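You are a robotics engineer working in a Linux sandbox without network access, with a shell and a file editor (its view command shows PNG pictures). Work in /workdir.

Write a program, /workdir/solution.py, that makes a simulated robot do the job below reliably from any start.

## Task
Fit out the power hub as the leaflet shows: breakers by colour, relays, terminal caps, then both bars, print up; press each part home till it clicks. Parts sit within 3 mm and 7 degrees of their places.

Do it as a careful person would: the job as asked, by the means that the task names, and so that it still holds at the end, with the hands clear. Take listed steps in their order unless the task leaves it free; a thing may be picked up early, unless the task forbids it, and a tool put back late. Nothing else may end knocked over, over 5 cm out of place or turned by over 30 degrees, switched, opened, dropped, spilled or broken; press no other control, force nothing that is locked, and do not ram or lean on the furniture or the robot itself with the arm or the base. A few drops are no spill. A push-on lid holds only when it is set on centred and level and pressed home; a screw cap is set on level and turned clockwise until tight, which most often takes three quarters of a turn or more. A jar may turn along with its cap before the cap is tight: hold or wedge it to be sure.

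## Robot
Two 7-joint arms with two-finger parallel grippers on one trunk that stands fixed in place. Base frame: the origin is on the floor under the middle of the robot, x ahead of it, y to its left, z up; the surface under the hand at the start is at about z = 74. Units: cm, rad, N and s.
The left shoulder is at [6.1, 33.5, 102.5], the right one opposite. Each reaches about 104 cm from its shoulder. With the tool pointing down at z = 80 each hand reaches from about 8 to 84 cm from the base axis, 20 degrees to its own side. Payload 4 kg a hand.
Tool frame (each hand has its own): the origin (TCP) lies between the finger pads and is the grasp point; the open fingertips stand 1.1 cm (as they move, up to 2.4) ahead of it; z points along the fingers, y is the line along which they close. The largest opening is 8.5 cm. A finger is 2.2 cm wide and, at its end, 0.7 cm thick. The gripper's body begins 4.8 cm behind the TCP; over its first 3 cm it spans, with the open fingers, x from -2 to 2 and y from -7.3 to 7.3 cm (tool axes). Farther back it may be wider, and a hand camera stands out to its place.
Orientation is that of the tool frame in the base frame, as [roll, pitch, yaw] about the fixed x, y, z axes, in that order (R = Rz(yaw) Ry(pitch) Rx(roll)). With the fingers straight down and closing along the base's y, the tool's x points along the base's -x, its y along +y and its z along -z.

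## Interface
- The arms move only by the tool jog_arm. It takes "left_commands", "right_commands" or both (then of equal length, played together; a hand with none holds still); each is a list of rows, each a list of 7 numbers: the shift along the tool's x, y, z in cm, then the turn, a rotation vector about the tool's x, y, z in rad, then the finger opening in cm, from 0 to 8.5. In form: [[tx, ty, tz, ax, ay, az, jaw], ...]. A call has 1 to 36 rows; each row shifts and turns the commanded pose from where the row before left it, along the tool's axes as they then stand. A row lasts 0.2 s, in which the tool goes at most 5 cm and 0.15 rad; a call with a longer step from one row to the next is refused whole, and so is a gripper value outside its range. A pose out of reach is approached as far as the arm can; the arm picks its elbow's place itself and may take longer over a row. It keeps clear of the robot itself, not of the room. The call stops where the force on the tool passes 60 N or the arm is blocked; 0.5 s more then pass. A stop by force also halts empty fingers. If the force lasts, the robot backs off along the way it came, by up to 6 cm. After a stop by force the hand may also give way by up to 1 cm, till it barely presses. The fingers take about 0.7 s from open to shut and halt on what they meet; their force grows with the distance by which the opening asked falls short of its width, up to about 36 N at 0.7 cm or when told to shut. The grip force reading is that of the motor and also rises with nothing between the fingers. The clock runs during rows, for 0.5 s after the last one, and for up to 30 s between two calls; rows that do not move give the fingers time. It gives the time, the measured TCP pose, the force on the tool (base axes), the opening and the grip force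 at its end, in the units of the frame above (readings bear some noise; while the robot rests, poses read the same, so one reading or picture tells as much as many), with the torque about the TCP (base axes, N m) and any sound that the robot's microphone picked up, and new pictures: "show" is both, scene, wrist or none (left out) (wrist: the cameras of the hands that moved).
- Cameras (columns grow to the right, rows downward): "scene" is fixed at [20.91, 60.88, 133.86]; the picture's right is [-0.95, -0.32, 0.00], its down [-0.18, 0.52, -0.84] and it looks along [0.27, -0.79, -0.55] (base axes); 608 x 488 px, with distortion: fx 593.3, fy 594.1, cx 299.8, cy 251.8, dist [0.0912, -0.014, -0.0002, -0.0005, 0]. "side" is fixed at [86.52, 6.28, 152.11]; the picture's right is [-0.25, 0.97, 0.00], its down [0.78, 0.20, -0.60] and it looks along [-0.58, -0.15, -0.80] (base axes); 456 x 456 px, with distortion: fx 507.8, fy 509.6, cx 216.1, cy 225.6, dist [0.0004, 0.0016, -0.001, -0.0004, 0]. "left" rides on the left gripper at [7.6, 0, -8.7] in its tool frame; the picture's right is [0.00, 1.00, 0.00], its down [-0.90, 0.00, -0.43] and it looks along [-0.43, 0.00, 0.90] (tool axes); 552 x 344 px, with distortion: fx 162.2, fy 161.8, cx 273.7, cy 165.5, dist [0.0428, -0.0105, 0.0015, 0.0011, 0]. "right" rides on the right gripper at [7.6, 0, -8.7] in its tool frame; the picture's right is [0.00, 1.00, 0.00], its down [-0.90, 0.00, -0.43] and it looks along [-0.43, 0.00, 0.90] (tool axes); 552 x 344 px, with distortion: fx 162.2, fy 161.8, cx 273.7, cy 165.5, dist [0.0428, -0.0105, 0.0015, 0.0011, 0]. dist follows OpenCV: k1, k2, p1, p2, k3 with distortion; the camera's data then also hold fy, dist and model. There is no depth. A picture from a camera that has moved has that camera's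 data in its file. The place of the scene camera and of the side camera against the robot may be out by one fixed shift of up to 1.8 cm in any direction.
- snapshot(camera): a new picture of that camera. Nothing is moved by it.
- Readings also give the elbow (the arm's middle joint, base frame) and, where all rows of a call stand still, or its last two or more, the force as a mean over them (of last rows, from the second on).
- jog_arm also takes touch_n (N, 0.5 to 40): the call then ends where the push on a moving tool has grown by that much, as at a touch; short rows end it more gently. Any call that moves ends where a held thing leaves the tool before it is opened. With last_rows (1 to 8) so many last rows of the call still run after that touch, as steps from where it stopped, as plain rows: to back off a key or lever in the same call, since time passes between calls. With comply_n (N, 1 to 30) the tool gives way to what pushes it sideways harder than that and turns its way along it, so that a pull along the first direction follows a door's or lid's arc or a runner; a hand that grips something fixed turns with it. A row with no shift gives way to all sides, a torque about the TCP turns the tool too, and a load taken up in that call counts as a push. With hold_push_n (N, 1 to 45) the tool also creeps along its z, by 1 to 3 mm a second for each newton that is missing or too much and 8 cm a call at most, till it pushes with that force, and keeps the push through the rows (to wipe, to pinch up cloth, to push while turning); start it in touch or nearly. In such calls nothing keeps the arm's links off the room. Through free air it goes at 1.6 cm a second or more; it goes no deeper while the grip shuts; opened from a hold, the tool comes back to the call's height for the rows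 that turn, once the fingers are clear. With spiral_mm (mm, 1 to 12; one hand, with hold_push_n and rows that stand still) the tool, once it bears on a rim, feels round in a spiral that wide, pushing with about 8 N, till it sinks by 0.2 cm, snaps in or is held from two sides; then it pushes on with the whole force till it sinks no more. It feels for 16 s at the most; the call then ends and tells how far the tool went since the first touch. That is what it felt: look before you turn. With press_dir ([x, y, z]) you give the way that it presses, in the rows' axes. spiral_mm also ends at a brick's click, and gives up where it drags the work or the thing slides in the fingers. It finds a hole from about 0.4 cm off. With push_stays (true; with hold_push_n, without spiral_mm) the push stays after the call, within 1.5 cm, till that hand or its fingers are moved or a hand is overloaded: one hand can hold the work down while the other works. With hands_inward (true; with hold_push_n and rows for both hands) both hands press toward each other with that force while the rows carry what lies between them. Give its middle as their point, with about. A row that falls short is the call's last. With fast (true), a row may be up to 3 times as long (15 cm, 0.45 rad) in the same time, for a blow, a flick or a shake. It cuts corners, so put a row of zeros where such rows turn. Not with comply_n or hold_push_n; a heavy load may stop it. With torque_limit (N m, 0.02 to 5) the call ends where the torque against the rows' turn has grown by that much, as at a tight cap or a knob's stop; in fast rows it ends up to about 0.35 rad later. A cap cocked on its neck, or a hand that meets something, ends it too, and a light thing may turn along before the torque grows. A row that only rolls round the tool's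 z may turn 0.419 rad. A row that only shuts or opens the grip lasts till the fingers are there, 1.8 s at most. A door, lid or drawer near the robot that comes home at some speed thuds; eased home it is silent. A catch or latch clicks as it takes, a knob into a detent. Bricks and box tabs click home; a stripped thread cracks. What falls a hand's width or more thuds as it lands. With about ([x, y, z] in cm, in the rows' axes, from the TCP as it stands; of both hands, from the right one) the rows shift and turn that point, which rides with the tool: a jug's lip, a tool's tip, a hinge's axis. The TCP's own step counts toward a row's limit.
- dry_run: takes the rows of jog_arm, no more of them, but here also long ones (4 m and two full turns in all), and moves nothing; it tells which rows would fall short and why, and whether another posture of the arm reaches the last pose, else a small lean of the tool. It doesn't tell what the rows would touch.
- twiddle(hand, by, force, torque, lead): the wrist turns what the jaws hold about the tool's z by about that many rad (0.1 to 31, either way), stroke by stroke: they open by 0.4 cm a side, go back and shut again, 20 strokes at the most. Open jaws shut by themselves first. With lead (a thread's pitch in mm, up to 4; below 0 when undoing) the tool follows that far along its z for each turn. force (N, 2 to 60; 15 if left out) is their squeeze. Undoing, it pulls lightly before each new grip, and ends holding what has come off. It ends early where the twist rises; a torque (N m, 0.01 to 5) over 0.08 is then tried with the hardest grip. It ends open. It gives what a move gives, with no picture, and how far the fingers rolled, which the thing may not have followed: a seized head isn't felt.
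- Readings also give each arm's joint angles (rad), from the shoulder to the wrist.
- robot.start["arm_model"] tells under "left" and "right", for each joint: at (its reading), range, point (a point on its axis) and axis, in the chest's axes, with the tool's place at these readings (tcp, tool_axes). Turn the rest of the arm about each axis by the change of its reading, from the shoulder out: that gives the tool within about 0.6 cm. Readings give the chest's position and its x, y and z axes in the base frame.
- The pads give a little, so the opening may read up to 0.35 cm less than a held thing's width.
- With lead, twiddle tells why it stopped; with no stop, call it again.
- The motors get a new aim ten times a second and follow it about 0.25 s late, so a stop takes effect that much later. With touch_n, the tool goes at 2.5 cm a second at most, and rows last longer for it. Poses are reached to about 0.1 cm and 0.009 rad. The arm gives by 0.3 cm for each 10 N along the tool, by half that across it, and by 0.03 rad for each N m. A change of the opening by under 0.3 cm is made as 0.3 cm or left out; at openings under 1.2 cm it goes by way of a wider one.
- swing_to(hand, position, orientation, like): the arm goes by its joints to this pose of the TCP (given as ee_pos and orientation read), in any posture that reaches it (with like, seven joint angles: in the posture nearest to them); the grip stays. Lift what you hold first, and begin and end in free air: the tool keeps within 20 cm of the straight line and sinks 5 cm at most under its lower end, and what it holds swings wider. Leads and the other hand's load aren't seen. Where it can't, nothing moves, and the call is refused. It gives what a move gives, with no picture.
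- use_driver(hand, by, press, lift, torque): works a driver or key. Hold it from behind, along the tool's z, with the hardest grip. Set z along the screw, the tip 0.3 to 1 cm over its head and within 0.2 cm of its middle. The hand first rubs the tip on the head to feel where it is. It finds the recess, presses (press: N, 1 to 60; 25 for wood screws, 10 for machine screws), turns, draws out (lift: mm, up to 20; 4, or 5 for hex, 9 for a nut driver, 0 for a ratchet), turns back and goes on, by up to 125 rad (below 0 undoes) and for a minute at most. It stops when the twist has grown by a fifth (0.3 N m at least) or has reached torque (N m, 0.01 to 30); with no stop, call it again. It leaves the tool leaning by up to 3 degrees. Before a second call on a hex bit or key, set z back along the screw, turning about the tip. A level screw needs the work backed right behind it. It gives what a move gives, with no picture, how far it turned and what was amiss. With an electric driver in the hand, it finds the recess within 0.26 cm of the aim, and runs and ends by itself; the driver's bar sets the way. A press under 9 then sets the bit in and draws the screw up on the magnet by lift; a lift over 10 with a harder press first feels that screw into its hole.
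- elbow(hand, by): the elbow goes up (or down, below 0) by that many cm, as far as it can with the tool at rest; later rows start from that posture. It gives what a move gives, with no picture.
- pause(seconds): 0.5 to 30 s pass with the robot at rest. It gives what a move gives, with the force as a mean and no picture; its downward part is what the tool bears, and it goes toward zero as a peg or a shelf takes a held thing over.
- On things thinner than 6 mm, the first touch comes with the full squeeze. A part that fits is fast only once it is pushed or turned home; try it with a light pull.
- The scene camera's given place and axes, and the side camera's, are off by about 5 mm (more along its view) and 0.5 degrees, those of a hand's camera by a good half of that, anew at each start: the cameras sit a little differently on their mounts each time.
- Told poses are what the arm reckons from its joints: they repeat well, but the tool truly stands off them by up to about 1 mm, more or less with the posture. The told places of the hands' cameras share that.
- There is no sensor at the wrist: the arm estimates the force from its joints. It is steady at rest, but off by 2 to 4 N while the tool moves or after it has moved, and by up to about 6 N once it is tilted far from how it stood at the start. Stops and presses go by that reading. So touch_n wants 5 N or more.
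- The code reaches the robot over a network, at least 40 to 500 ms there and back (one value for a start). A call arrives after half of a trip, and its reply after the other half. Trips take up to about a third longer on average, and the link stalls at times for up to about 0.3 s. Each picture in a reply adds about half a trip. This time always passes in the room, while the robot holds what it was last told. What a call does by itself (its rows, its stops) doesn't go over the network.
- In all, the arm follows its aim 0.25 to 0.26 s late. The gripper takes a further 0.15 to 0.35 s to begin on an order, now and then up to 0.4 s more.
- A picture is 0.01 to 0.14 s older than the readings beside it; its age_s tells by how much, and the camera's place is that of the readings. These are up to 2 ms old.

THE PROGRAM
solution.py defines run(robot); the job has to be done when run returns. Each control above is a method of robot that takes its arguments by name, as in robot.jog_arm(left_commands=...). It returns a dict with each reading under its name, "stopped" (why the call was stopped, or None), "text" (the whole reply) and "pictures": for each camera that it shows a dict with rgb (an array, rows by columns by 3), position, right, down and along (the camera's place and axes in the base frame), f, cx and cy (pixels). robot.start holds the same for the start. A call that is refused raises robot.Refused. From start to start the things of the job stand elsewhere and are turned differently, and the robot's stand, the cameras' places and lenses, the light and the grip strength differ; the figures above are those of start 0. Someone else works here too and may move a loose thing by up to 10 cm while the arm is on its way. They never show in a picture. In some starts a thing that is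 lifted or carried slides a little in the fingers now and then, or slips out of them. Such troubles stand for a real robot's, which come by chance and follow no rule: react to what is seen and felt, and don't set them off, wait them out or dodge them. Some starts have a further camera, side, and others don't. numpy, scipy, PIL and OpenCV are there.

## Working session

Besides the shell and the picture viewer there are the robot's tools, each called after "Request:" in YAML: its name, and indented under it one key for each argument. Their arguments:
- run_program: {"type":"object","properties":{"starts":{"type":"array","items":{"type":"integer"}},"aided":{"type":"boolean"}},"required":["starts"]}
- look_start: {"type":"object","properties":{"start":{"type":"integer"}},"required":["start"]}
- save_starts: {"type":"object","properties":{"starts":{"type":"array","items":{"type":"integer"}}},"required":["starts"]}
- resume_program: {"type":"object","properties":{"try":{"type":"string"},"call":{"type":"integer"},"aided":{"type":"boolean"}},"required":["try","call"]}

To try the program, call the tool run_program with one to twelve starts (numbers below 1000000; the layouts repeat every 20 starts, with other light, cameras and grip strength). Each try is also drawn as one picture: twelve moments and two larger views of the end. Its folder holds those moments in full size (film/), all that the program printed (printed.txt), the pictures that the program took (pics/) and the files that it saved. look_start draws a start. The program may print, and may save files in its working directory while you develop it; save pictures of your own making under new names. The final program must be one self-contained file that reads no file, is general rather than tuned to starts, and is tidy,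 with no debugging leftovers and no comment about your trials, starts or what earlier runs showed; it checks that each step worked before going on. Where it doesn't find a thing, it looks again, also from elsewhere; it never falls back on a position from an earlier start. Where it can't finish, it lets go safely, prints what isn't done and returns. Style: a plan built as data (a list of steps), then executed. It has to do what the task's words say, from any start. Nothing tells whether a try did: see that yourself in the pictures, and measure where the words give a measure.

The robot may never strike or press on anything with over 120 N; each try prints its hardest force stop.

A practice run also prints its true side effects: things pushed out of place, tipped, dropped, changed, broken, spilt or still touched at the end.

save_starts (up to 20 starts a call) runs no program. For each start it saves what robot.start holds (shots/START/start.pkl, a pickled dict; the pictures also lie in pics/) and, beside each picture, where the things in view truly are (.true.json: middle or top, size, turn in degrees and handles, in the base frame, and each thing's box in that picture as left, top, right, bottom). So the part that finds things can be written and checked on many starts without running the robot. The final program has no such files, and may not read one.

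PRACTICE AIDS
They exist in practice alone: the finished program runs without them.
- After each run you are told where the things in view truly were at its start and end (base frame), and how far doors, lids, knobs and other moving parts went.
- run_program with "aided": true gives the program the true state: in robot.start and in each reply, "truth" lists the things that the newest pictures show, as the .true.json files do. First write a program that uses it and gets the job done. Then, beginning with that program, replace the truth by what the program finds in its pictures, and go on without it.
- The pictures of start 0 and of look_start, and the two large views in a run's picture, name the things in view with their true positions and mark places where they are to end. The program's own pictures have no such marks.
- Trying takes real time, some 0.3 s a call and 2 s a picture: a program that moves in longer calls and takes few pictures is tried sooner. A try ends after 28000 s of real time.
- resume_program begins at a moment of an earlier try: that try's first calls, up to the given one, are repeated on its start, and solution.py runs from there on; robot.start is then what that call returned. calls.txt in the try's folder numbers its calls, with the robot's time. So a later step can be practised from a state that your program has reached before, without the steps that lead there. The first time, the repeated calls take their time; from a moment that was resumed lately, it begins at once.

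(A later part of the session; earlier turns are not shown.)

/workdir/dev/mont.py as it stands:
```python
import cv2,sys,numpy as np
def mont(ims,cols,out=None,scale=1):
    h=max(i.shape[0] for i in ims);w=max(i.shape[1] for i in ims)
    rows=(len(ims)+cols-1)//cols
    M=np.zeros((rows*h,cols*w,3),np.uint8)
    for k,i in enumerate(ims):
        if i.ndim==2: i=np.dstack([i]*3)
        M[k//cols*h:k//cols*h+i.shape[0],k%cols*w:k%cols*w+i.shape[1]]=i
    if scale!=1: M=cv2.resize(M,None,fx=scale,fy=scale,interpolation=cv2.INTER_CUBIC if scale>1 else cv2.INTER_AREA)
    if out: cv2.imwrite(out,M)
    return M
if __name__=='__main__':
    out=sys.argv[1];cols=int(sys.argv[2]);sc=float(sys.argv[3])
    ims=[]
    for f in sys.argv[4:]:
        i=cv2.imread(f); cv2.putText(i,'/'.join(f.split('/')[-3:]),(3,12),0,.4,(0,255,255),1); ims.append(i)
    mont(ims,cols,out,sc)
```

View /workdir/v/a.png

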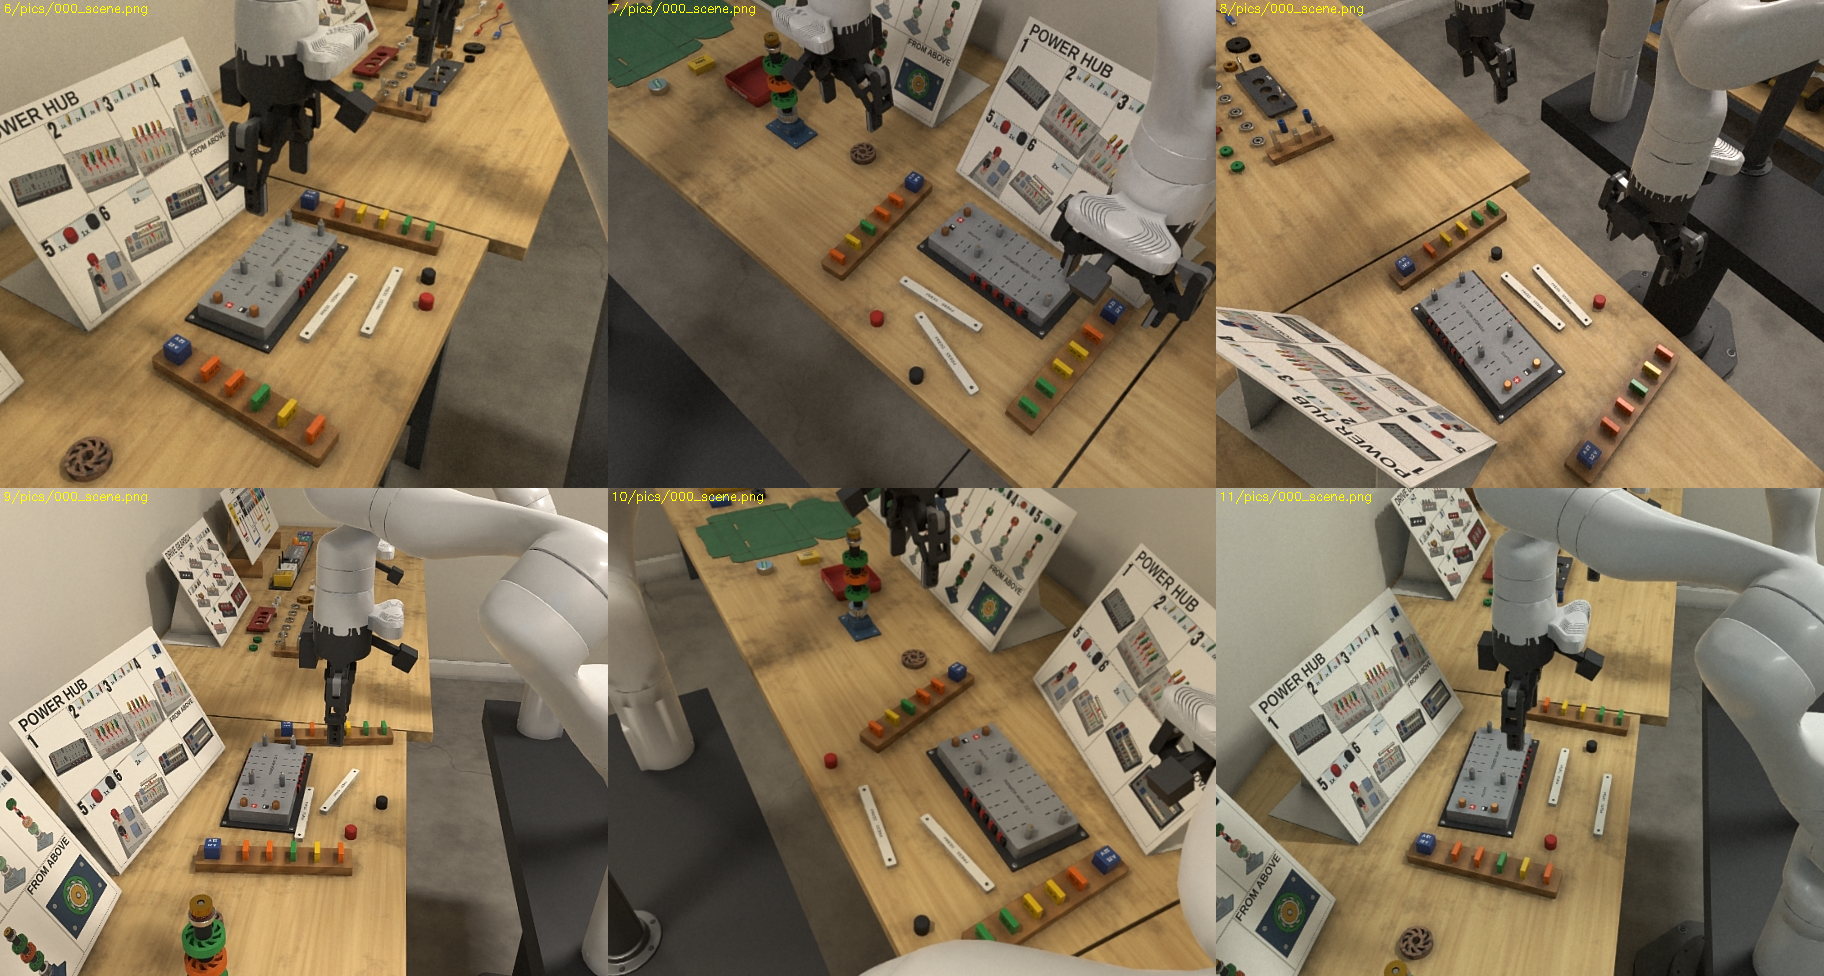

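View /workdir/v/b.png

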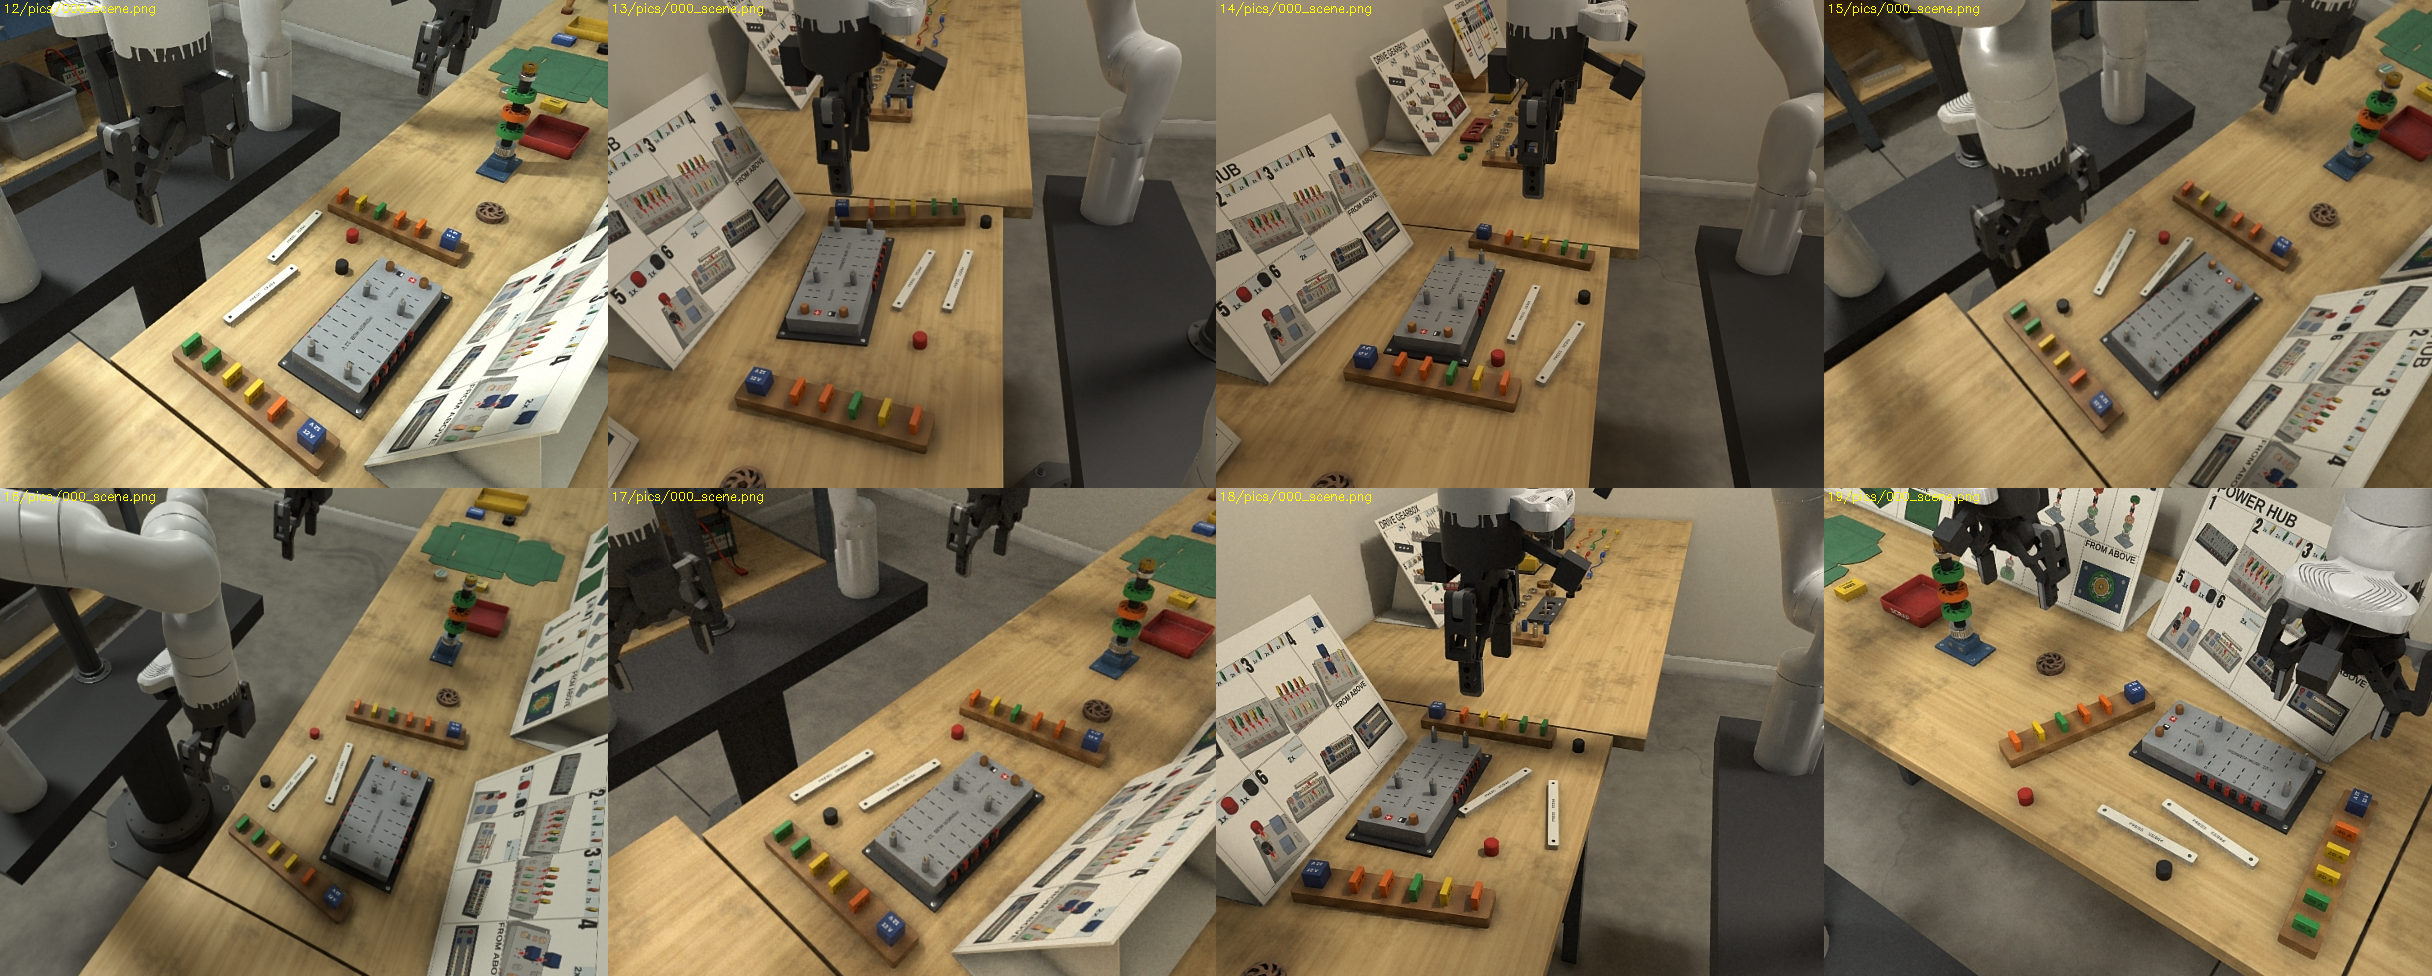

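```bash
cd /workdir; cat > dev/geo.py <<'E'
import numpy as np, cv2, json, pickle
class Cam:
    def __init__(s,p):
        s.p=p; s.rgb=p.get('rgb'); s.pos=np.array(p['position'],float)
        R=np.array([p['right'],p['down'],p['along']],float)
        u,_,vt=np.linalg.svd(R); s.R=u@vt
        s.K=np.array([[p['f'],0,p['cx']],[0,p.get('fy',p['f']),p['cy']],[0,0,1.]])
        s.d=np.array(p.get('dist',[0]*5),float)
    def proj(s,P):
        P=np.asarray(P,float); q=(P-s.pos)@s.R.T
        z=np.maximum(q[...,2],1e-3);x=q[...,0]/z;y=q[...,1]/z;r=x*x+y*y
        k1,k2,p1,p2,k3=s.d; g=1+k1*r+k2*r*r+k3*r**3
        return np.stack([s.K[0,0]*(x*g+2*p1*x*y+p2*(r+2*x*x))+s.K[0,2],s.K[1,1]*(y*g+p1*(r+2*y*y)+2*p2*x*y)+s.K[1,2]],-1)
    def ray(s,uv):
        uv=np.asarray(uv,float); n=cv2.undistortPointsIter(uv.reshape(-1,1,2),s.K,s.d,None,None,(3,30,1e-9)).reshape(-1,2)
        return (np.c_[n,np.ones(len(n))]@s.R).reshape(uv.shape[:-1]+(3,))
    def hit(s,uv,z):
        r=s.ray(uv); return s.pos+r*((z-s.pos[2])/r[...,2])[...,None]
    def plane(s,o,u,v,w,h,res):
        a,b=np.meshgrid(np.arange(int(w/res))*res,np.arange(int(h/res))*res)
        m=s.proj(np.array(o)+a[...,None]*np.array(u)+b[...,None]*np.array(v)).astype(np.float32)
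        return cv2.remap(s.rgb,m[...,0],m[...,1],cv2.INTER_CUBIC)
def load(f):
    p=json.load(open(f[:-4]+'.json')); p['rgb']=cv2.imread(f)[...,::-1].copy(); return Cam(p)
def tri(obs):
    A=np.zeros((3,3));b=np.zeros(3)
    for c,uv in obs:
        r=c.ray(uv);r/=np.linalg.norm(r);M=np.eye(3)-np.outer(r,r);A+=M;b+=M@c.pos
    return np.linalg.solve(A,b)
def save(f,rgb): cv2.imwrite(f,np.ascontiguousarray(rgb[...,::-1]) if rgb.ndim==3 else rgb)
E
cd dev; python3 -c "
from geo import *
c=load('../shots/0/pics/000_scene.png')
a=c.hit([88,389],74.3);b=c.hit([238,237],74.3);print(a,b)
u=(b-a)/np.linalg.norm(b-a)
r=c.ray([150,87]); t=((b-c.pos)@u)/(r@u); print(c.pos+t*r)
for s in [9,11,7,19,6,13]:
  pass
print(c.hit([[163,350],[250,371],[312,265]],74.3))
"
```

```text
[66.40748122 15.7157315  74.3       ] [ 63.26587682 -26.23643298  74.3       ]
[ 78.5147291  -27.3783493  100.88926668]
[[ 60.82932868   5.91533535  74.3       ]
 [ 47.18109818   5.81917825  74.3       ]
 [ 47.03953382 -21.86437048  74.3       ]]
```

Request:
look_start:
  start: 15

```text
clock: 0.0
left_ee_pos: [46.71, 27.76, 106.85]
left_orientation: [3.141, 0.0, -3.14]
left_contact_force: [0.0, 0.0, 0.0]
left_ft_torque: [0.0, 0.02, 0.0]
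left_finger_gap: 8.5
left_gripper_force: 0.1
left_joint angles: [-0.574, 0.412, -1.044, 1.48, 0.354, 1.454, 2.667]
left_elbow: [19.21, 42.6, 141.29]
right_ee_pos: [43.71, -14.42, 108.11]
right_orientation: [3.14, 0.002, 3.141]
right_contact_force: [-0.1, 0.0, -0.3]
right_ft_torque: [0.0, 0.01, -0.01]
right_finger_gap: 8.5
right_gripper_force: 0.1
right_joint angles: [-0.108, 0.361, -0.824, 1.421, 0.264, 1.471, 2.433]
right_elbow: [20.28, -35.31, 142.01]
chest position: [-0.01, -0.0, 102.51]
chest axes: [[1.0, 0.0004, 0.0], [-0.0004, 1.0, 0.0], [0.0, 0.0, 1.0]]
pictures: runs/002_start15/pics/000_scene.png, runs/002_start15/pics/000_right.png, runs/002_start15/pics/000_left.png, runs/002_start15/pics/000_side.png
```

View /workdir/runs/002_start15/pics/000_scene.png

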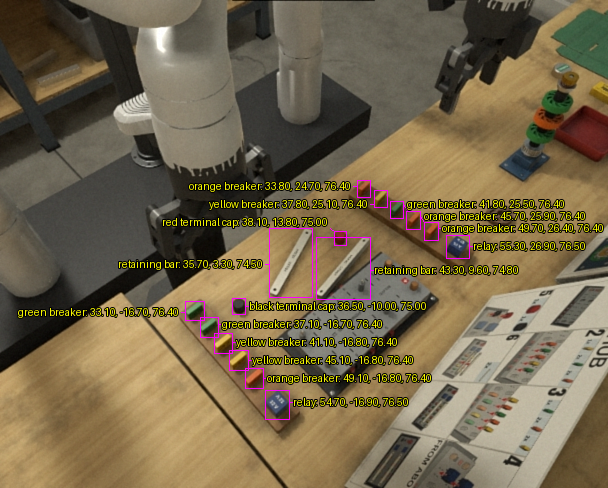

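```bash
cd /workdir; cat > dev/base.py <<'E'
import numpy as np, cv2, json, pickle, time
from scipy.spatial.transform import Rotation as Rot
def down(yaw=0.0,pitch=0.0):
    return Rot.from_euler('z',yaw).as_matrix()@Rot.from_euler('y',-pitch).as_matrix()@np.diag([-1.,1,-1])
class Bot:
    def __init__(s,robot):
        s.r=robot; s.last=robot.start; s.jaw={'left':8.5,'right':8.5}; s.log=[]
    def pose(s,h):
        return np.array(s.last[h+'_ee_pos'],float),Rot.from_euler('xyz',s.last[h+'_orientation']).as_matrix()
    def rows(s,p0,R0,p,R,jaw,step=4.5,turn=0.14):
        rv=Rot.from_matrix(R0.T@R).as_rotvec(); d=np.array(p)-p0
        n=int(max(1,np.ceil(np.linalg.norm(d)/step),np.ceil(np.linalg.norm(rv)/turn)))
        out=[]
        for i in range(n):
            Ri=R0@Rot.from_rotvec(rv*i/n).as_matrix()
            out.append([*(Ri.T@d/n),*(rv/n),jaw])
        return [[float(x) for x in r] for r in out]
    def jog(s,h,rows,**k):
        s.last=s.r.jog_arm(**{h+'_commands':rows},**k); return s.last
    def go(s,h,p,R=None,jaw=None,step=4.5,hold=0,**k):
        p0,R0=s.pose(h)
        if R is None: R=R0
        if jaw is not None: s.jaw[h]=jaw
        rows=s.rows(p0,R0,p,R,s.jaw[h],step)+[[0,0,0,0,0,0,s.jaw[h]]]*hold
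        while rows:
            s.jog(h,rows[:36],**k); rows=rows[36:]
        q,Q=s.pose(h); l=s.last
        print(h,'go',np.round(p,2),'err',np.round(q-p,2),np.round(Rot.from_matrix(Q@R.T).as_rotvec(),3),'F',l[h+'_contact_force'],'gap',l[h+'_finger_gap'],l[h+'_gripper_force'],'t',l['clock'],l['stopped'])
        return l
    def snap(s,c):
        r=s.r.snapshot(camera=c); return r['pictures'][c]
E
cat dev/base.py > solution.py; cat >> solution.py <<'E'
def run(robot):
    b=Bot(robot)
    print(robot.start.get('truth'))
    b.go('left',[44,30,106],down())
    o=np.array([66.4,15.7,74.3]);u=np.array([-0.0747,-0.9972,0]);v=np.array([0.497,-0.037,0.866]);n=np.cross(u,v); n*=np.sign(n[2])
    b.go('right',[48,-15,100],down())
    for a,h in [(36,22),(26,22),(16,22),(6,22),(6,12),(16,12),(26,12),(36,12)]:
        R=down(-0.075,0.85)
        c=o+u*a+v*(h+3)+n*15.0
        p=c-R@np.array([7.6,0,-8.7])
        print('clear',(p-o)@n,p, c)
        b.go('right',p,R,jaw=8.5,hold=2)
        b.snap('right')
    print(b.last['text'])
    b.go('right',[50,-10,100],down())
    for y in (0,-8,-16):
        for x in (54,58):
            b.go('right',[x,y,85],down(),hold=2); r=robot.snapshot(camera='right')
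    print(r['text'],r.keys())
    b.go('right',[50,-20,100],down())
E
```

```text
(no output)
```

Request:
run_program:
  starts: [0]
  aided: true

```text
start 0: the program ran to its end; ended at 31 s after 32 calls; force stops 0; side effects: none; picture: runs/003_start0/film.png
truly, at the start (base frame, cm): relay middle [55.6, 17.1, 76.5], turned 1.0 degrees; relay middle [54.0, -27.3, 76.5], turned 0.0 degrees; orange breaker middle [46.0, 16.9, 76.4], turned 1.0 degrees; green breaker middle [36.4, -27.3, 76.4], turned 0.0 degrees; orange breaker middle [34.0, 16.7, 76.4], turned 1.0 degrees; yellow breaker middle [44.4, -27.3, 76.4], turned 0.0 degrees; green breaker middle [32.4, -27.3, 76.4], turned 0.0 degrees; yellow breaker middle [38.0, 16.8, 76.4], turned 1.0 degrees; orange breaker middle [48.4, -27.3, 76.4], turned 0.0 degrees; green breaker middle [42.0, 16.9, 76.4], turned 1.0 degrees; orange breaker middle [50.0, 17.0, 76.4], turned 1.0 degrees; yellow breaker middle [40.4, -27.3, 76.4], turned 0.0 degrees; black terminal cap middle [32.1, -16.9, 75.0], turned 157.0 degrees; retaining bar middle [33.6, -3.8, 74.5], turned -70.0 degrees; red terminal cap middle [35.6, 9.2, 75.0], turned -86.0 degrees; retaining bar middle [40.9, -8.6, 74.5], turned -97.0 degrees
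truly, at the end (base frame, cm): relay middle [55.6, 17.1, 76.5], turned 1.0 degrees; relay middle [54.0, -27.3, 76.5], turned 0.0 degrees; orange breaker middle [46.0, 16.9, 76.4], turned 1.0 degrees; green breaker middle [36.4, -27.3, 76.4], turned 0.0 degrees; orange breaker middle [34.0, 16.7, 76.4], turned 1.0 degrees; yellow breaker middle [44.4, -27.3, 76.4], turned 0.0 degrees; green breaker middle [32.4, -27.3, 76.4], turned 0.0 degrees; yellow breaker middle [38.0, 16.8, 76.4], turned 1.0 degrees; orange breaker middle [48.4, -27.3, 76.4], turned 0.0 degrees; green breaker middle [42.0, 16.9, 76.4], turned 1.0 degrees; orange breaker middle [50.0, 17.0, 76.4], turned 1.0 degrees; yellow breaker middle [40.4, -27.3, 76.4], turned 0.0 degrees; black terminal cap middle [32.1, -16.9, 75.0], turned 157.0 degrees; retaining bar middle [33.6, -3.8, 74.5], turned -70.0 degrees; red terminal cap middle [35.6, 9.2, 75.0], turned -86.0 degrees; retaining bar middle [40.9, -8.6, 74.5], turned -97.0 degrees
 None
clear 4.954838339548135 [71.22570863 -0.70543584 94.73346221] [59.706172   0.160153  94.7655845]
right go [71.23 -0.71 94.73] err [-0.09 -0.04  0.04] [-0.004  0.    -0.001] F [0.0, 1.8, 0.9] gap 8.51 0.0 t 14.2 None
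clear 4.954838339548135 [ 70.47870863 -10.67743584  94.73346221] [58.959172  -9.811847  94.7655845]
right go [ 70.48 -10.68  94.73] err [ 0.03 -0.   -0.03] [ 0.004  0.002 -0.001] F [-1.5, 2.1, -1.0] gap 8.51 0.1 t 15.9 None
clear 4.954838339548135 [ 69.73170863 -20.64943584  94.73346221] [ 58.212172  -19.783847   94.7655845]
right go [ 69.73 -20.65  94.73] err [ 0.03 -0.   -0.  ] [ 0.004 -0.    -0.001] F [-0.7, 3.2, -1.0] gap 8.51 0.1 t 17.7 None
clock: 17.7
left_ee_pos: [43.98, 29.95, 105.99]
left_orientation: [-3.142, -0.002, 3.142]
left_contact_force: [-0.2, 0.3, -0.4]
left_mean force: [-0.5, 0.32, -0.2]
left_ft_torque: [0.01, 0.04, 0.05]
left_finger_gap: 8.51
left_gripper_force: 0.0
left_joint angles: [-0.234, 0.202, -0.384, 1.604, 0.077, 1.351, 2.983]
left_elbow: [13.81, 35.48, 143.7]
right_ee_pos: [69.76, -20.65, 94.73]
right_orientation: [3.136, 0.85, 3.061]
right_contact_force: [-0.7, 3.2, -1.0]
right_mean force: [-0.67, 2.71, -0.79]
right_ft_torque: [-0.25, -0.09, -0.32]
right_finger_gap: 8.51
right_gripper_force: 0.1
right_joint angles: [-0.077, 0.635, -0.607, 1.841, 1.81, 0.621, 1.22]
right_elbow: [30.59, -35.58, 136.5]
right joints allow a turn about the tool's z of: [5.061, -1.92]
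chest position: [0.01, -0.01, 102.49]
chest axes: [[1.0, 0.0, 0.0], [0.0, 1.0, 0.0], [0.0, 0.0, 1.0]]
right go [ 50 -10 100] err [-0.05 -0.03  0.04] [-0.002 -0.003  0.007] F [0.6, -0.7, 0.5] gap 8.51 0.1 t 20.1 None
right go [54  0 85] err [ 0.03  0.01 -0.13] [-0.002  0.004 -0.002] F [0.4, -0.5, -1.3] gap 8.51 0.0 t 22.0 None
right go [58  0 85] err [-0.02 -0.05  0.  ] [ 0.002 -0.005 -0.002] F [0.6, 0.8, 0.8] gap 8.51 0.0 t 23.4 None
right go [54 -8 85] err [-0.01  0.03  0.05] [-0.006  0.002 -0.002] F [1.0, 0.3, -1.3] gap 8.51 0.0 t 24.9 None
right go [58 -8 85] err [-0.01 -0.01  0.03] [ 0.008  0.002 -0.002] F [-0.8, 1.0, 1.1] gap 8.51 0.0 t 26.2 None
right go [ 54 -16  85] err [0.01 0.02 0.03] [-0.004 -0.     0.002] F [0.8, -1.0, 2.3] gap 8.51 0.1 t 27.8 None
right go [ 58 -16  85] err [-0.01 -0.04 -0.05] [-0.001 -0.002 -0.   ] F [1.3, 0.7, 0.4] gap 8.51 0.0 t 29.1 None
taken dict_keys(['stopped', 'text', 'taken', 'truth', 'pictures'])
right go [ 50 -20 100] err [-0.01  0.01  0.04] [ 0.    -0.005  0.001] F [-0.2, 0.1, 1.9] gap 8.51 0.0 t 30.8 None
```

```bash
cd /workdir; ls runs/003_start0 runs/003_start0/pics; head -c 1500 runs/003_start0/printed.txt; cat runs/003_start0/calls.txt | cut -c1-200 | head; python3 dev/mont.py v/a.png 3 1 runs/003_start0/pics/*right.png
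```

```text
runs/003_start0:
calls.txt
film
film.png
pics
printed.txt
solution.py

runs/003_start0/pics:
000_left.json
000_left.png
000_right.json
000_right.png
000_scene.json
000_scene.png
000_side.json
000_side.png
005_right.json
005_right.png
007_right.json
007_right.png
009_right.json
009_right.png
012_right.json
012_right.png
014_right.json
014_right.png
016_right.json
016_right.png
019_right.json
019_right.png
021_right.json
021_right.png
025_right.json
025_right.png
027_right.json
027_right.png
029_right.json
029_right.png
031_right.json
031_right.png
034_right.json
034_right.png
036_right.json
036_right.png
[{'name': 'relay', 'centre': [55.6, 17.1, 76.5], 'size': [2.6, 2.6, 3.7], 'yaw': 1.0, 'tilt': 0, 'foot_top_z': [74.7, 78.4]}, {'name': 'relay', 'centre': [54.0, -27.3, 76.5], 'size': [2.6, 2.6, 3.7], 'yaw': 0.0, 'tilt': 0, 'foot_top_z': [74.7, 78.4]}, {'name': 'orange breaker', 'centre': [46.0, 16.9, 76.4], 'size': [0.9, 2.9, 3.4], 'yaw': 1.0, 'tilt': 0, 'foot_top_z': [74.7, 78.1]}, {'name': 'green breaker', 'centre': [36.4, -27.3, 76.4], 'size': [0.9, 2.9, 3.4], 'yaw': 0.0, 'tilt': 0, 'foot_top_z': [74.7, 78.1]}, {'name': 'orange breaker', 'centre': [34.0, 16.7, 76.4], 'size': [0.9, 2.9, 3.4], 'yaw': 1.0, 'tilt': 0, 'foot_top_z': [74.7, 78.1]}, {'name': 'yellow breaker', 'centre': [44.4, -27.3, 76.4], 'size': [0.9, 2.9, 3.4], 'yaw': 0.0, 'tilt': 0, 'foot_top_z': [74.7, 78.1]}, {'name': 'green breaker', 'centre': [32.4, -27.3, 76.4], 'size': [0.9, 2.9, 3.4], 'yaw': 0.0, 'tilt': 0, 'foot_top_z': [74.7, 78.1]}, {'name': 'yellow breaker', 'centre': [38.0, 16.8, 76.4], 'size': [0.9, 2.9, 3.4], 'yaw': 1.0, 'tilt': 0, 'foot_top_z': [74.7, 78.1]}, {'name': 'orange breaker', 'centre': [48.4, -27.3, 76.4], 'size': [0.9, 2.9, 3.4], 'yaw': 0.0, 'tilt': 0, 'foot_top_z':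 [74.7, 78.1]}, {'name': 'green breaker', 'centre': [42.0, 16.9, 76.4], 'size': [0.9, 2.9, 3.4], 'yaw': 1.0, 'tilt': 0, 'foot_top_z': [74.7, 78.1]}, {'name': 'orange breaker', 'centre': [50.0, 17.0, 76.4], 'size': [0.9, 2.9, 3.4], 'yaw': 1.0, 'tilt': 0, 'foot_top_z': [74.7, 78.1]}, {'name': 'yellow breaker', 'centre': [40.1 1.6 s jog_arm
2 3.0 s jog_arm
3 5.4 s jog_arm
4 5.5 s snapshot
5 7.2 s jog_arm
6 7.2 s snapshot
7 8.9 s jog_arm
8 9.0 s snapshot
9 10.7 s jog_arm
10 10.8 s snapshot
```

View /workdir/v/a.png

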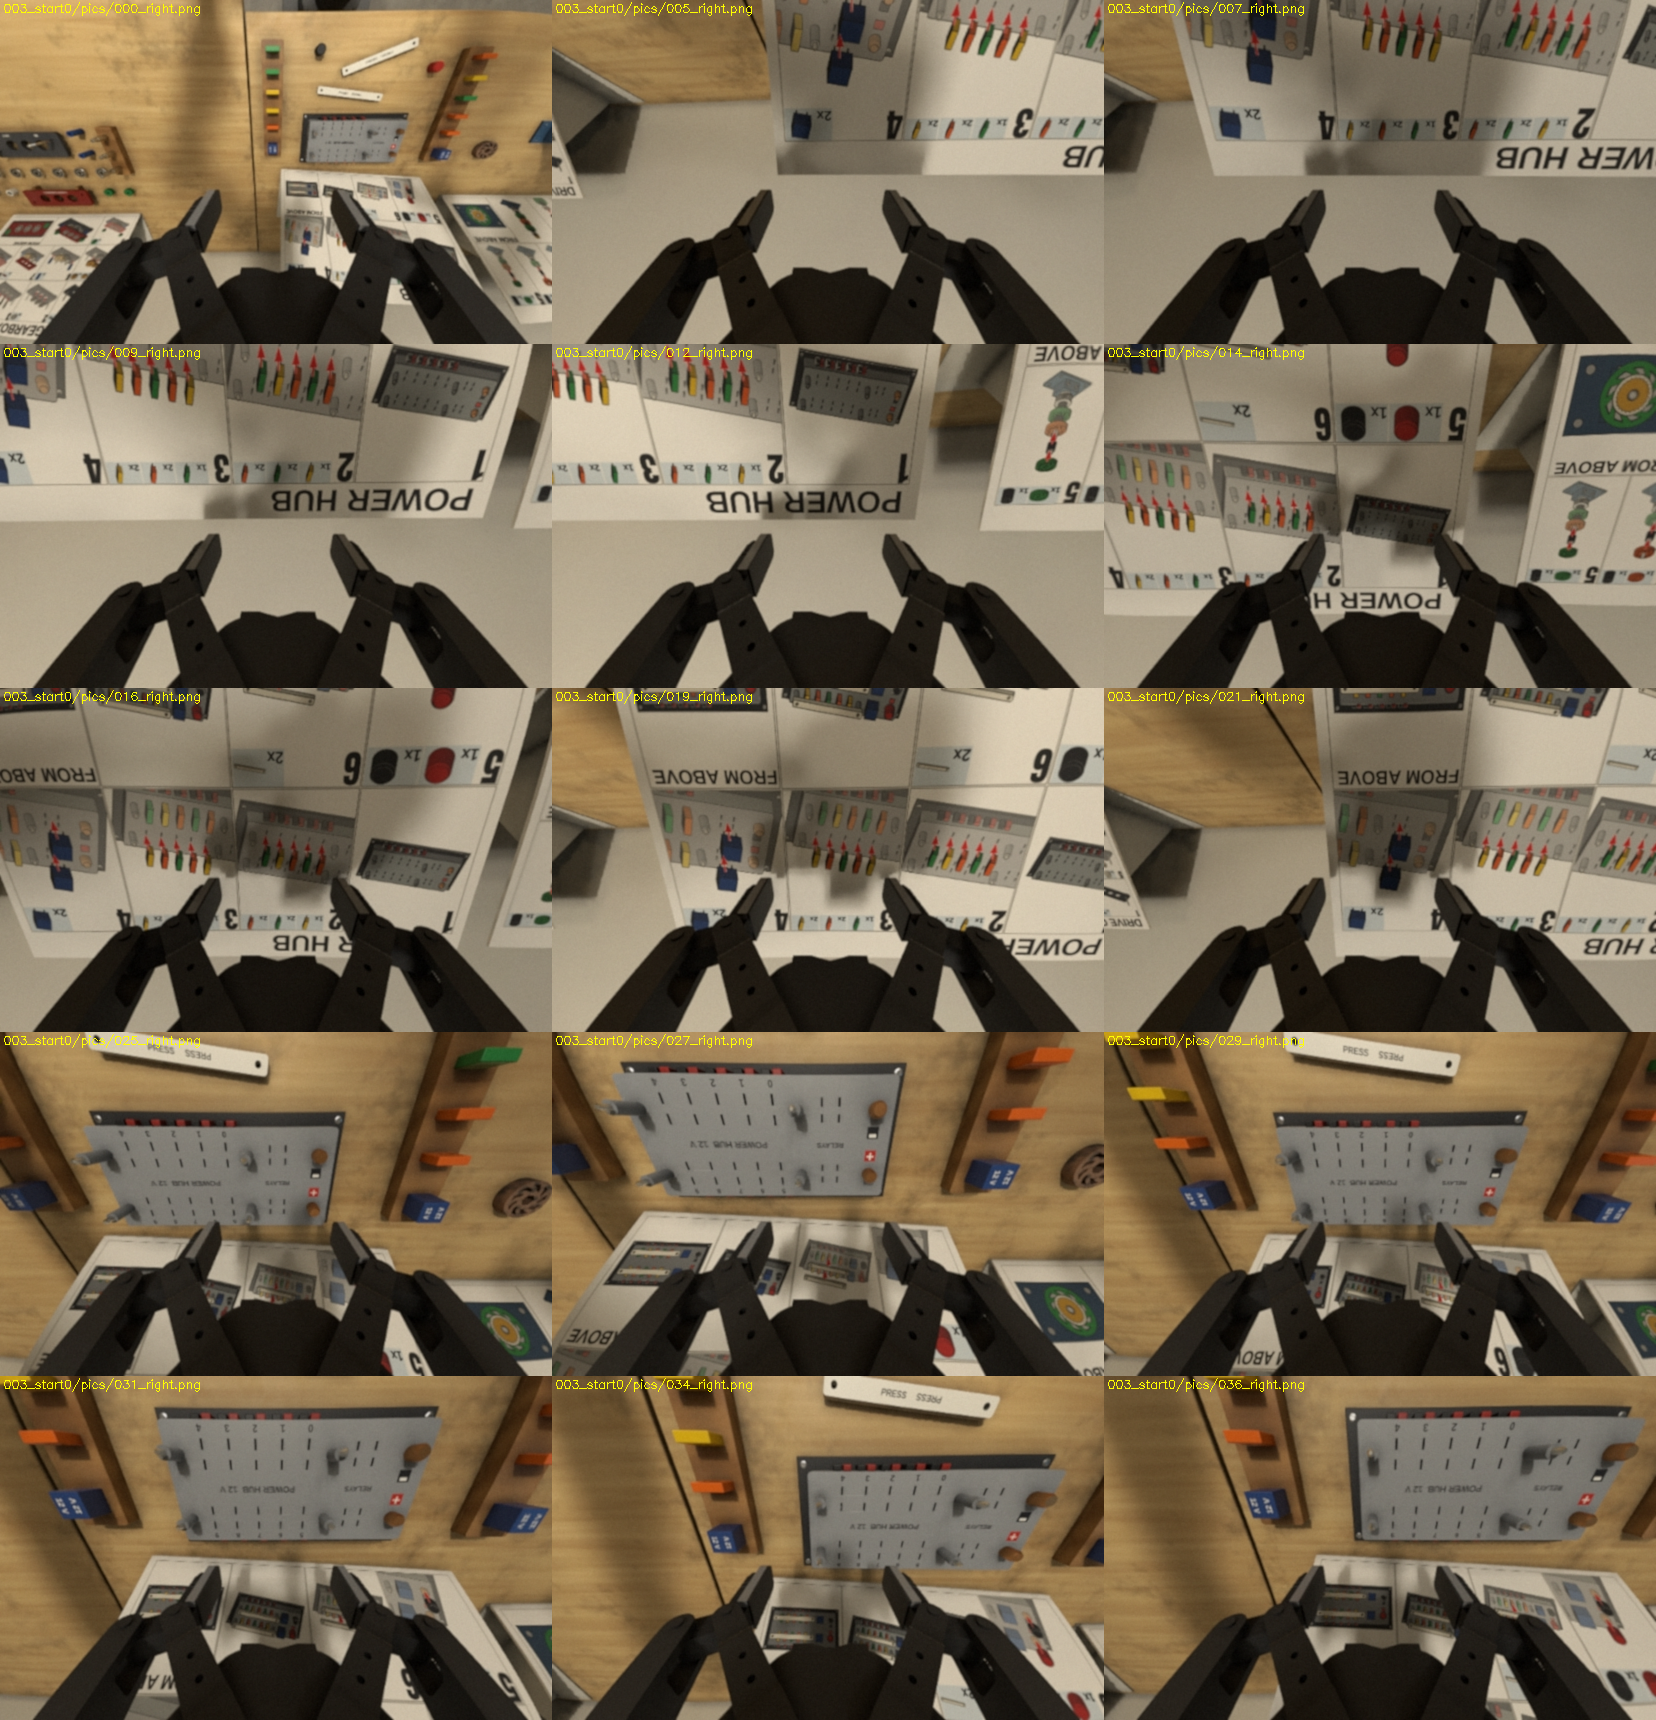

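```bash
cd /workdir; cat dev/base.py > solution.py; cat >> solution.py <<'E'
def run(robot):
    b=Bot(robot)
    b.go('left',[44,30,106],down())
    o=np.array([66.4,15.7,74.3]);u=np.array([-0.0747,-0.9972,0]);v=np.array([0.497,-0.037,0.866]);n=np.cross(u,v); n*=np.sign(n[2])
    b.go('right',[48,-15,100],down())
    for a,h in [(36,17),(26,17),(16,17),(6,17),(6,7),(16,7),(26,7),(36,7)]:
        R=down(-0.075,0.50)
        c=o+u*a+v*(h+1)+n*14.0
        p=c-R@np.array([7.6,0,-8.7])
        print('clear',(p-o)@n,p, c)
        b.go('right',p,R,jaw=8.5,hold=2)
        b.snap('right')
    b.go('right',[50,-10,100],down())
    for yaw in (0,np.pi/2,-np.pi/2):
      for y in (0,-8,-16):
        R=down(yaw,-0.0)
        c=np.array([52,y,92])
        p=c-R@np.array([7.6,0,-8.7])
        if yaw==0: p[0]=58
        b.go('right',p,R,hold=2); r=robot.snapshot(camera='right')
      b.go('right',[50,-10,95],R)
      b.go('right',[50,-10,95],down())
    b.go('right',[50,-20,100],down())
E
```

```text
(no output)
```

Request:
run_program:
  starts: [0]

```text
start 0: the program ran to its end; ended at 50 s after 44 calls; force stops 0; side effects: none; picture: runs/004_start0/film.png
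truly, at the start (base frame, cm): relay middle [55.6, 17.1, 76.5], turned 1.0 degrees; relay middle [54.0, -27.3, 76.5], turned 0.0 degrees; orange breaker middle [46.0, 16.9, 76.4], turned 1.0 degrees; green breaker middle [36.4, -27.3, 76.4], turned 0.0 degrees; orange breaker middle [34.0, 16.7, 76.4], turned 1.0 degrees; yellow breaker middle [44.4, -27.3, 76.4], turned 0.0 degrees; green breaker middle [32.4, -27.3, 76.4], turned 0.0 degrees; yellow breaker middle [38.0, 16.8, 76.4], turned 1.0 degrees; orange breaker middle [48.4, -27.3, 76.4], turned 0.0 degrees; green breaker middle [42.0, 16.9, 76.4], turned 1.0 degrees; orange breaker middle [50.0, 17.0, 76.4], turned 1.0 degrees; yellow breaker middle [40.4, -27.3, 76.4], turned 0.0 degrees; black terminal cap middle [32.1, -16.9, 75.0], turned 157.0 degrees; retaining bar middle [33.6, -3.8, 74.5], turned -70.0 degrees; red terminal cap middle [35.6, 9.2, 75.0], turned -86.0 degrees; retaining bar middle [40.9, -8.6, 74.5], turned -97.0 degrees
truly, at the end (base frame, cm): relay middle [55.6, 17.1, 76.5], turned 1.0 degrees; relay middle [54.0, -27.3, 76.5], turned 0.0 degrees; orange breaker middle [46.0, 16.9, 76.4], turned 1.0 degrees; green breaker middle [36.4, -27.3, 76.4], turned 0.0 degrees; orange breaker middle [34.0, 16.7, 76.4], turned 1.0 degrees; yellow breaker middle [44.4, -27.3, 76.4], turned 0.0 degrees; green breaker middle [32.4, -27.3, 76.4], turned 0.0 degrees; yellow breaker middle [38.0, 16.8, 76.4], turned 1.0 degrees; orange breaker middle [48.4, -27.3, 76.4], turned 0.0 degrees; green breaker middle [42.0, 16.9, 76.4], turned 1.0 degrees; orange breaker middle [50.0, 17.0, 76.4], turned 1.0 degrees; yellow breaker middle [40.4, -27.3, 76.4], turned 0.0 degrees; black terminal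 cap middle [32.1, -16.9, 75.0], turned 157.0 degrees; retaining bar middle [33.6, -3.8, 74.5], turned -70.0 degrees; red terminal cap middle [35.6, 9.2, 75.0], turned -86.0 degrees; retaining bar middle [40.9, -8.6, 74.5], turned -97.0 degrees
84.21] err [-0.03  0.01 -0.  ] [ 0.001 -0.001  0.   ] F [-0.2, 2.0, 0.6] gap 8.51 0.0 t 14.1 None
clear 2.599407783748486 [ 67.15390187 -10.42982241  84.213878  ] [56.3437472 -9.6175372 88.2052122]
right go [ 67.15 -10.43  84.21] err [-0.02 -0.02  0.05] [ 0.001 -0.001  0.   ] F [-0.1, 2.0, -0.9] gap 8.51 0.0 t 15.8 None
clear 2.5994077837484855 [ 66.40690187 -20.40182241  84.213878  ] [ 55.5967472 -19.5895372  88.2052122]
right go [ 66.41 -20.4   84.21] err [ 0.03 -0.05  0.09] [-0.001 -0.001 -0.001] F [-0.2, 1.8, 1.0] gap 8.51 0.1 t 17.6 None
right go [ 50 -10 100] err [ 0.06 -0.07 -0.11] [0.    0.002 0.001] F [0.7, 1.9, 0.7] gap 8.51 0.1 t 20.3 None
right go [58.   0.  83.3] err [-0.09  0.08  0.05] [0.    0.002 0.001] F [-0.5, -0.3, 0.8] gap 8.51 0.1 t 23.1 None
right go [58.  -8.  83.3] err [-0.01  0.   -0.02] [0.    0.002 0.001] F [0.2, 2.0, -0.5] gap 8.51 0.1 t 24.8 None
right go [ 58.  -16.   83.3] err [ 0.   -0.01  0.06] [-0.004 -0.002 -0.002] F [-0.1, 1.7, 0.0] gap 8.51 0.1 t 26.3 None
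right go [ 50 -10  95] err [0.   0.   0.01] [-0.004 -0.004 -0.002] F [1.9, 2.0, 0.3] gap 8.51 0.1 t 27.9 None
right go [ 50 -10  95] err [-0.04 -0.01  0.03] [ 0.006  0.002 -0.002] F [1.1, 0.8, 1.1] gap 8.51 0.0 t 28.7 None
right go [52.   7.6 83.3] err [-0.37 -2.72  1.62] [-0.002 -0.    -0.235] F [1.2, 0.7, 1.2] gap 8.51 0.1 t 32.0 None
right go [52.  -0.4 83.3] err [-0.35  5.14  1.65] [-0.003 -0.001 -0.235] F [0.4, -0.3, 1.3] gap 8.51 0.1 t 32.9 None
right go [52.  -8.4 83.3] err [-0.48 11.96  1.4 ] [-0.004  0.001 -0.227] F [1.4, 0.3, 0.1] gap 8.51 0.1 t 34.1 None
right go [ 50 -10  95] err [ 1.58 12.48 -9.73] [-0.002 -0.001 -0.218] F [0.6, 0.4, 1.2] gap 8.51 0.1 t 35.0 None
right go [ 50 -10  95] err [ 0.01 -0.06 -0.01] [ 0.006 -0.    -0.007] F [0.8, 0.7, 0.0] gap 8.51 0.2 t 37.8 None
right go [52.  -7.6 83.3] err [-0.07 -0.02 -0.04] [-0.005  0.004  0.005] F [1.3, 1.0, 0.9] gap 8.51 0.1 t 41.2 None
right go [ 52.  -15.6  83.3] err [-0.01  0.   -0.02] [ 0.003 -0.    -0.002] F [1.6, 1.2, -0.1] gap 8.51 0.1 t 42.7 None
right go [ 52.  -23.6  83.3] err [-0.05 -0.02 -0.01] [ 0.003 -0.    -0.002] F [-0.8, 2.2, 0.6] gap 8.51 0.0 t 44.3 None
right go [ 50 -10  95] err [0.01 0.13 0.04] [ 0.001 -0.     0.   ] F [-0.1, 1.8, -0.4] gap 8.51 0.0 t 46.2 None
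right go [ 50 -10  95] err [ 0.02  0.   -0.04] [-0.002  0.002  0.002] F [0.6, 0.9, 1.5] gap 8.51 0.0 t 49.1 None
right go [ 50 -20 100] err [ 0.02 -0.06  0.06] [ 0.001 -0.    -0.002] F [0.1, 1.2, 0.6] gap 8.51 0.1 t 50.4 None
```

```bash
cd /workdir/dev; cat > leaf.py <<'E'
from geo import *
from mont import mont
import glob
o=np.array([66.4,15.7,74.3]);u=np.array([-0.0747,-0.9972,0]);v=np.array([0.497,-0.037,0.866])
f=sorted(glob.glob('../runs/004_start0/pics/*right.png'))[1:]
ims=[]
for k,(a,h) in enumerate([(36,17),(26,17),(16,17),(6,17),(6,7),(16,7),(26,7),(36,7)]):
    c=load(f[k]); i=c.plane(o+u*(a-6.5)+v*(h+9),u,-v,13,15.5,0.028); ims.append(np.clip(i*1.4,0,255).astype(np.uint8)[...,::-1])
mont([ims[i] for i in (3,2,1,0,4,5,6,7)],4,'../v/a.png')
mont([cv2.imread(x) for x in f[8:]],3,'../v/b.png')
E
python3 leaf.py
```

```text
(no output)
```

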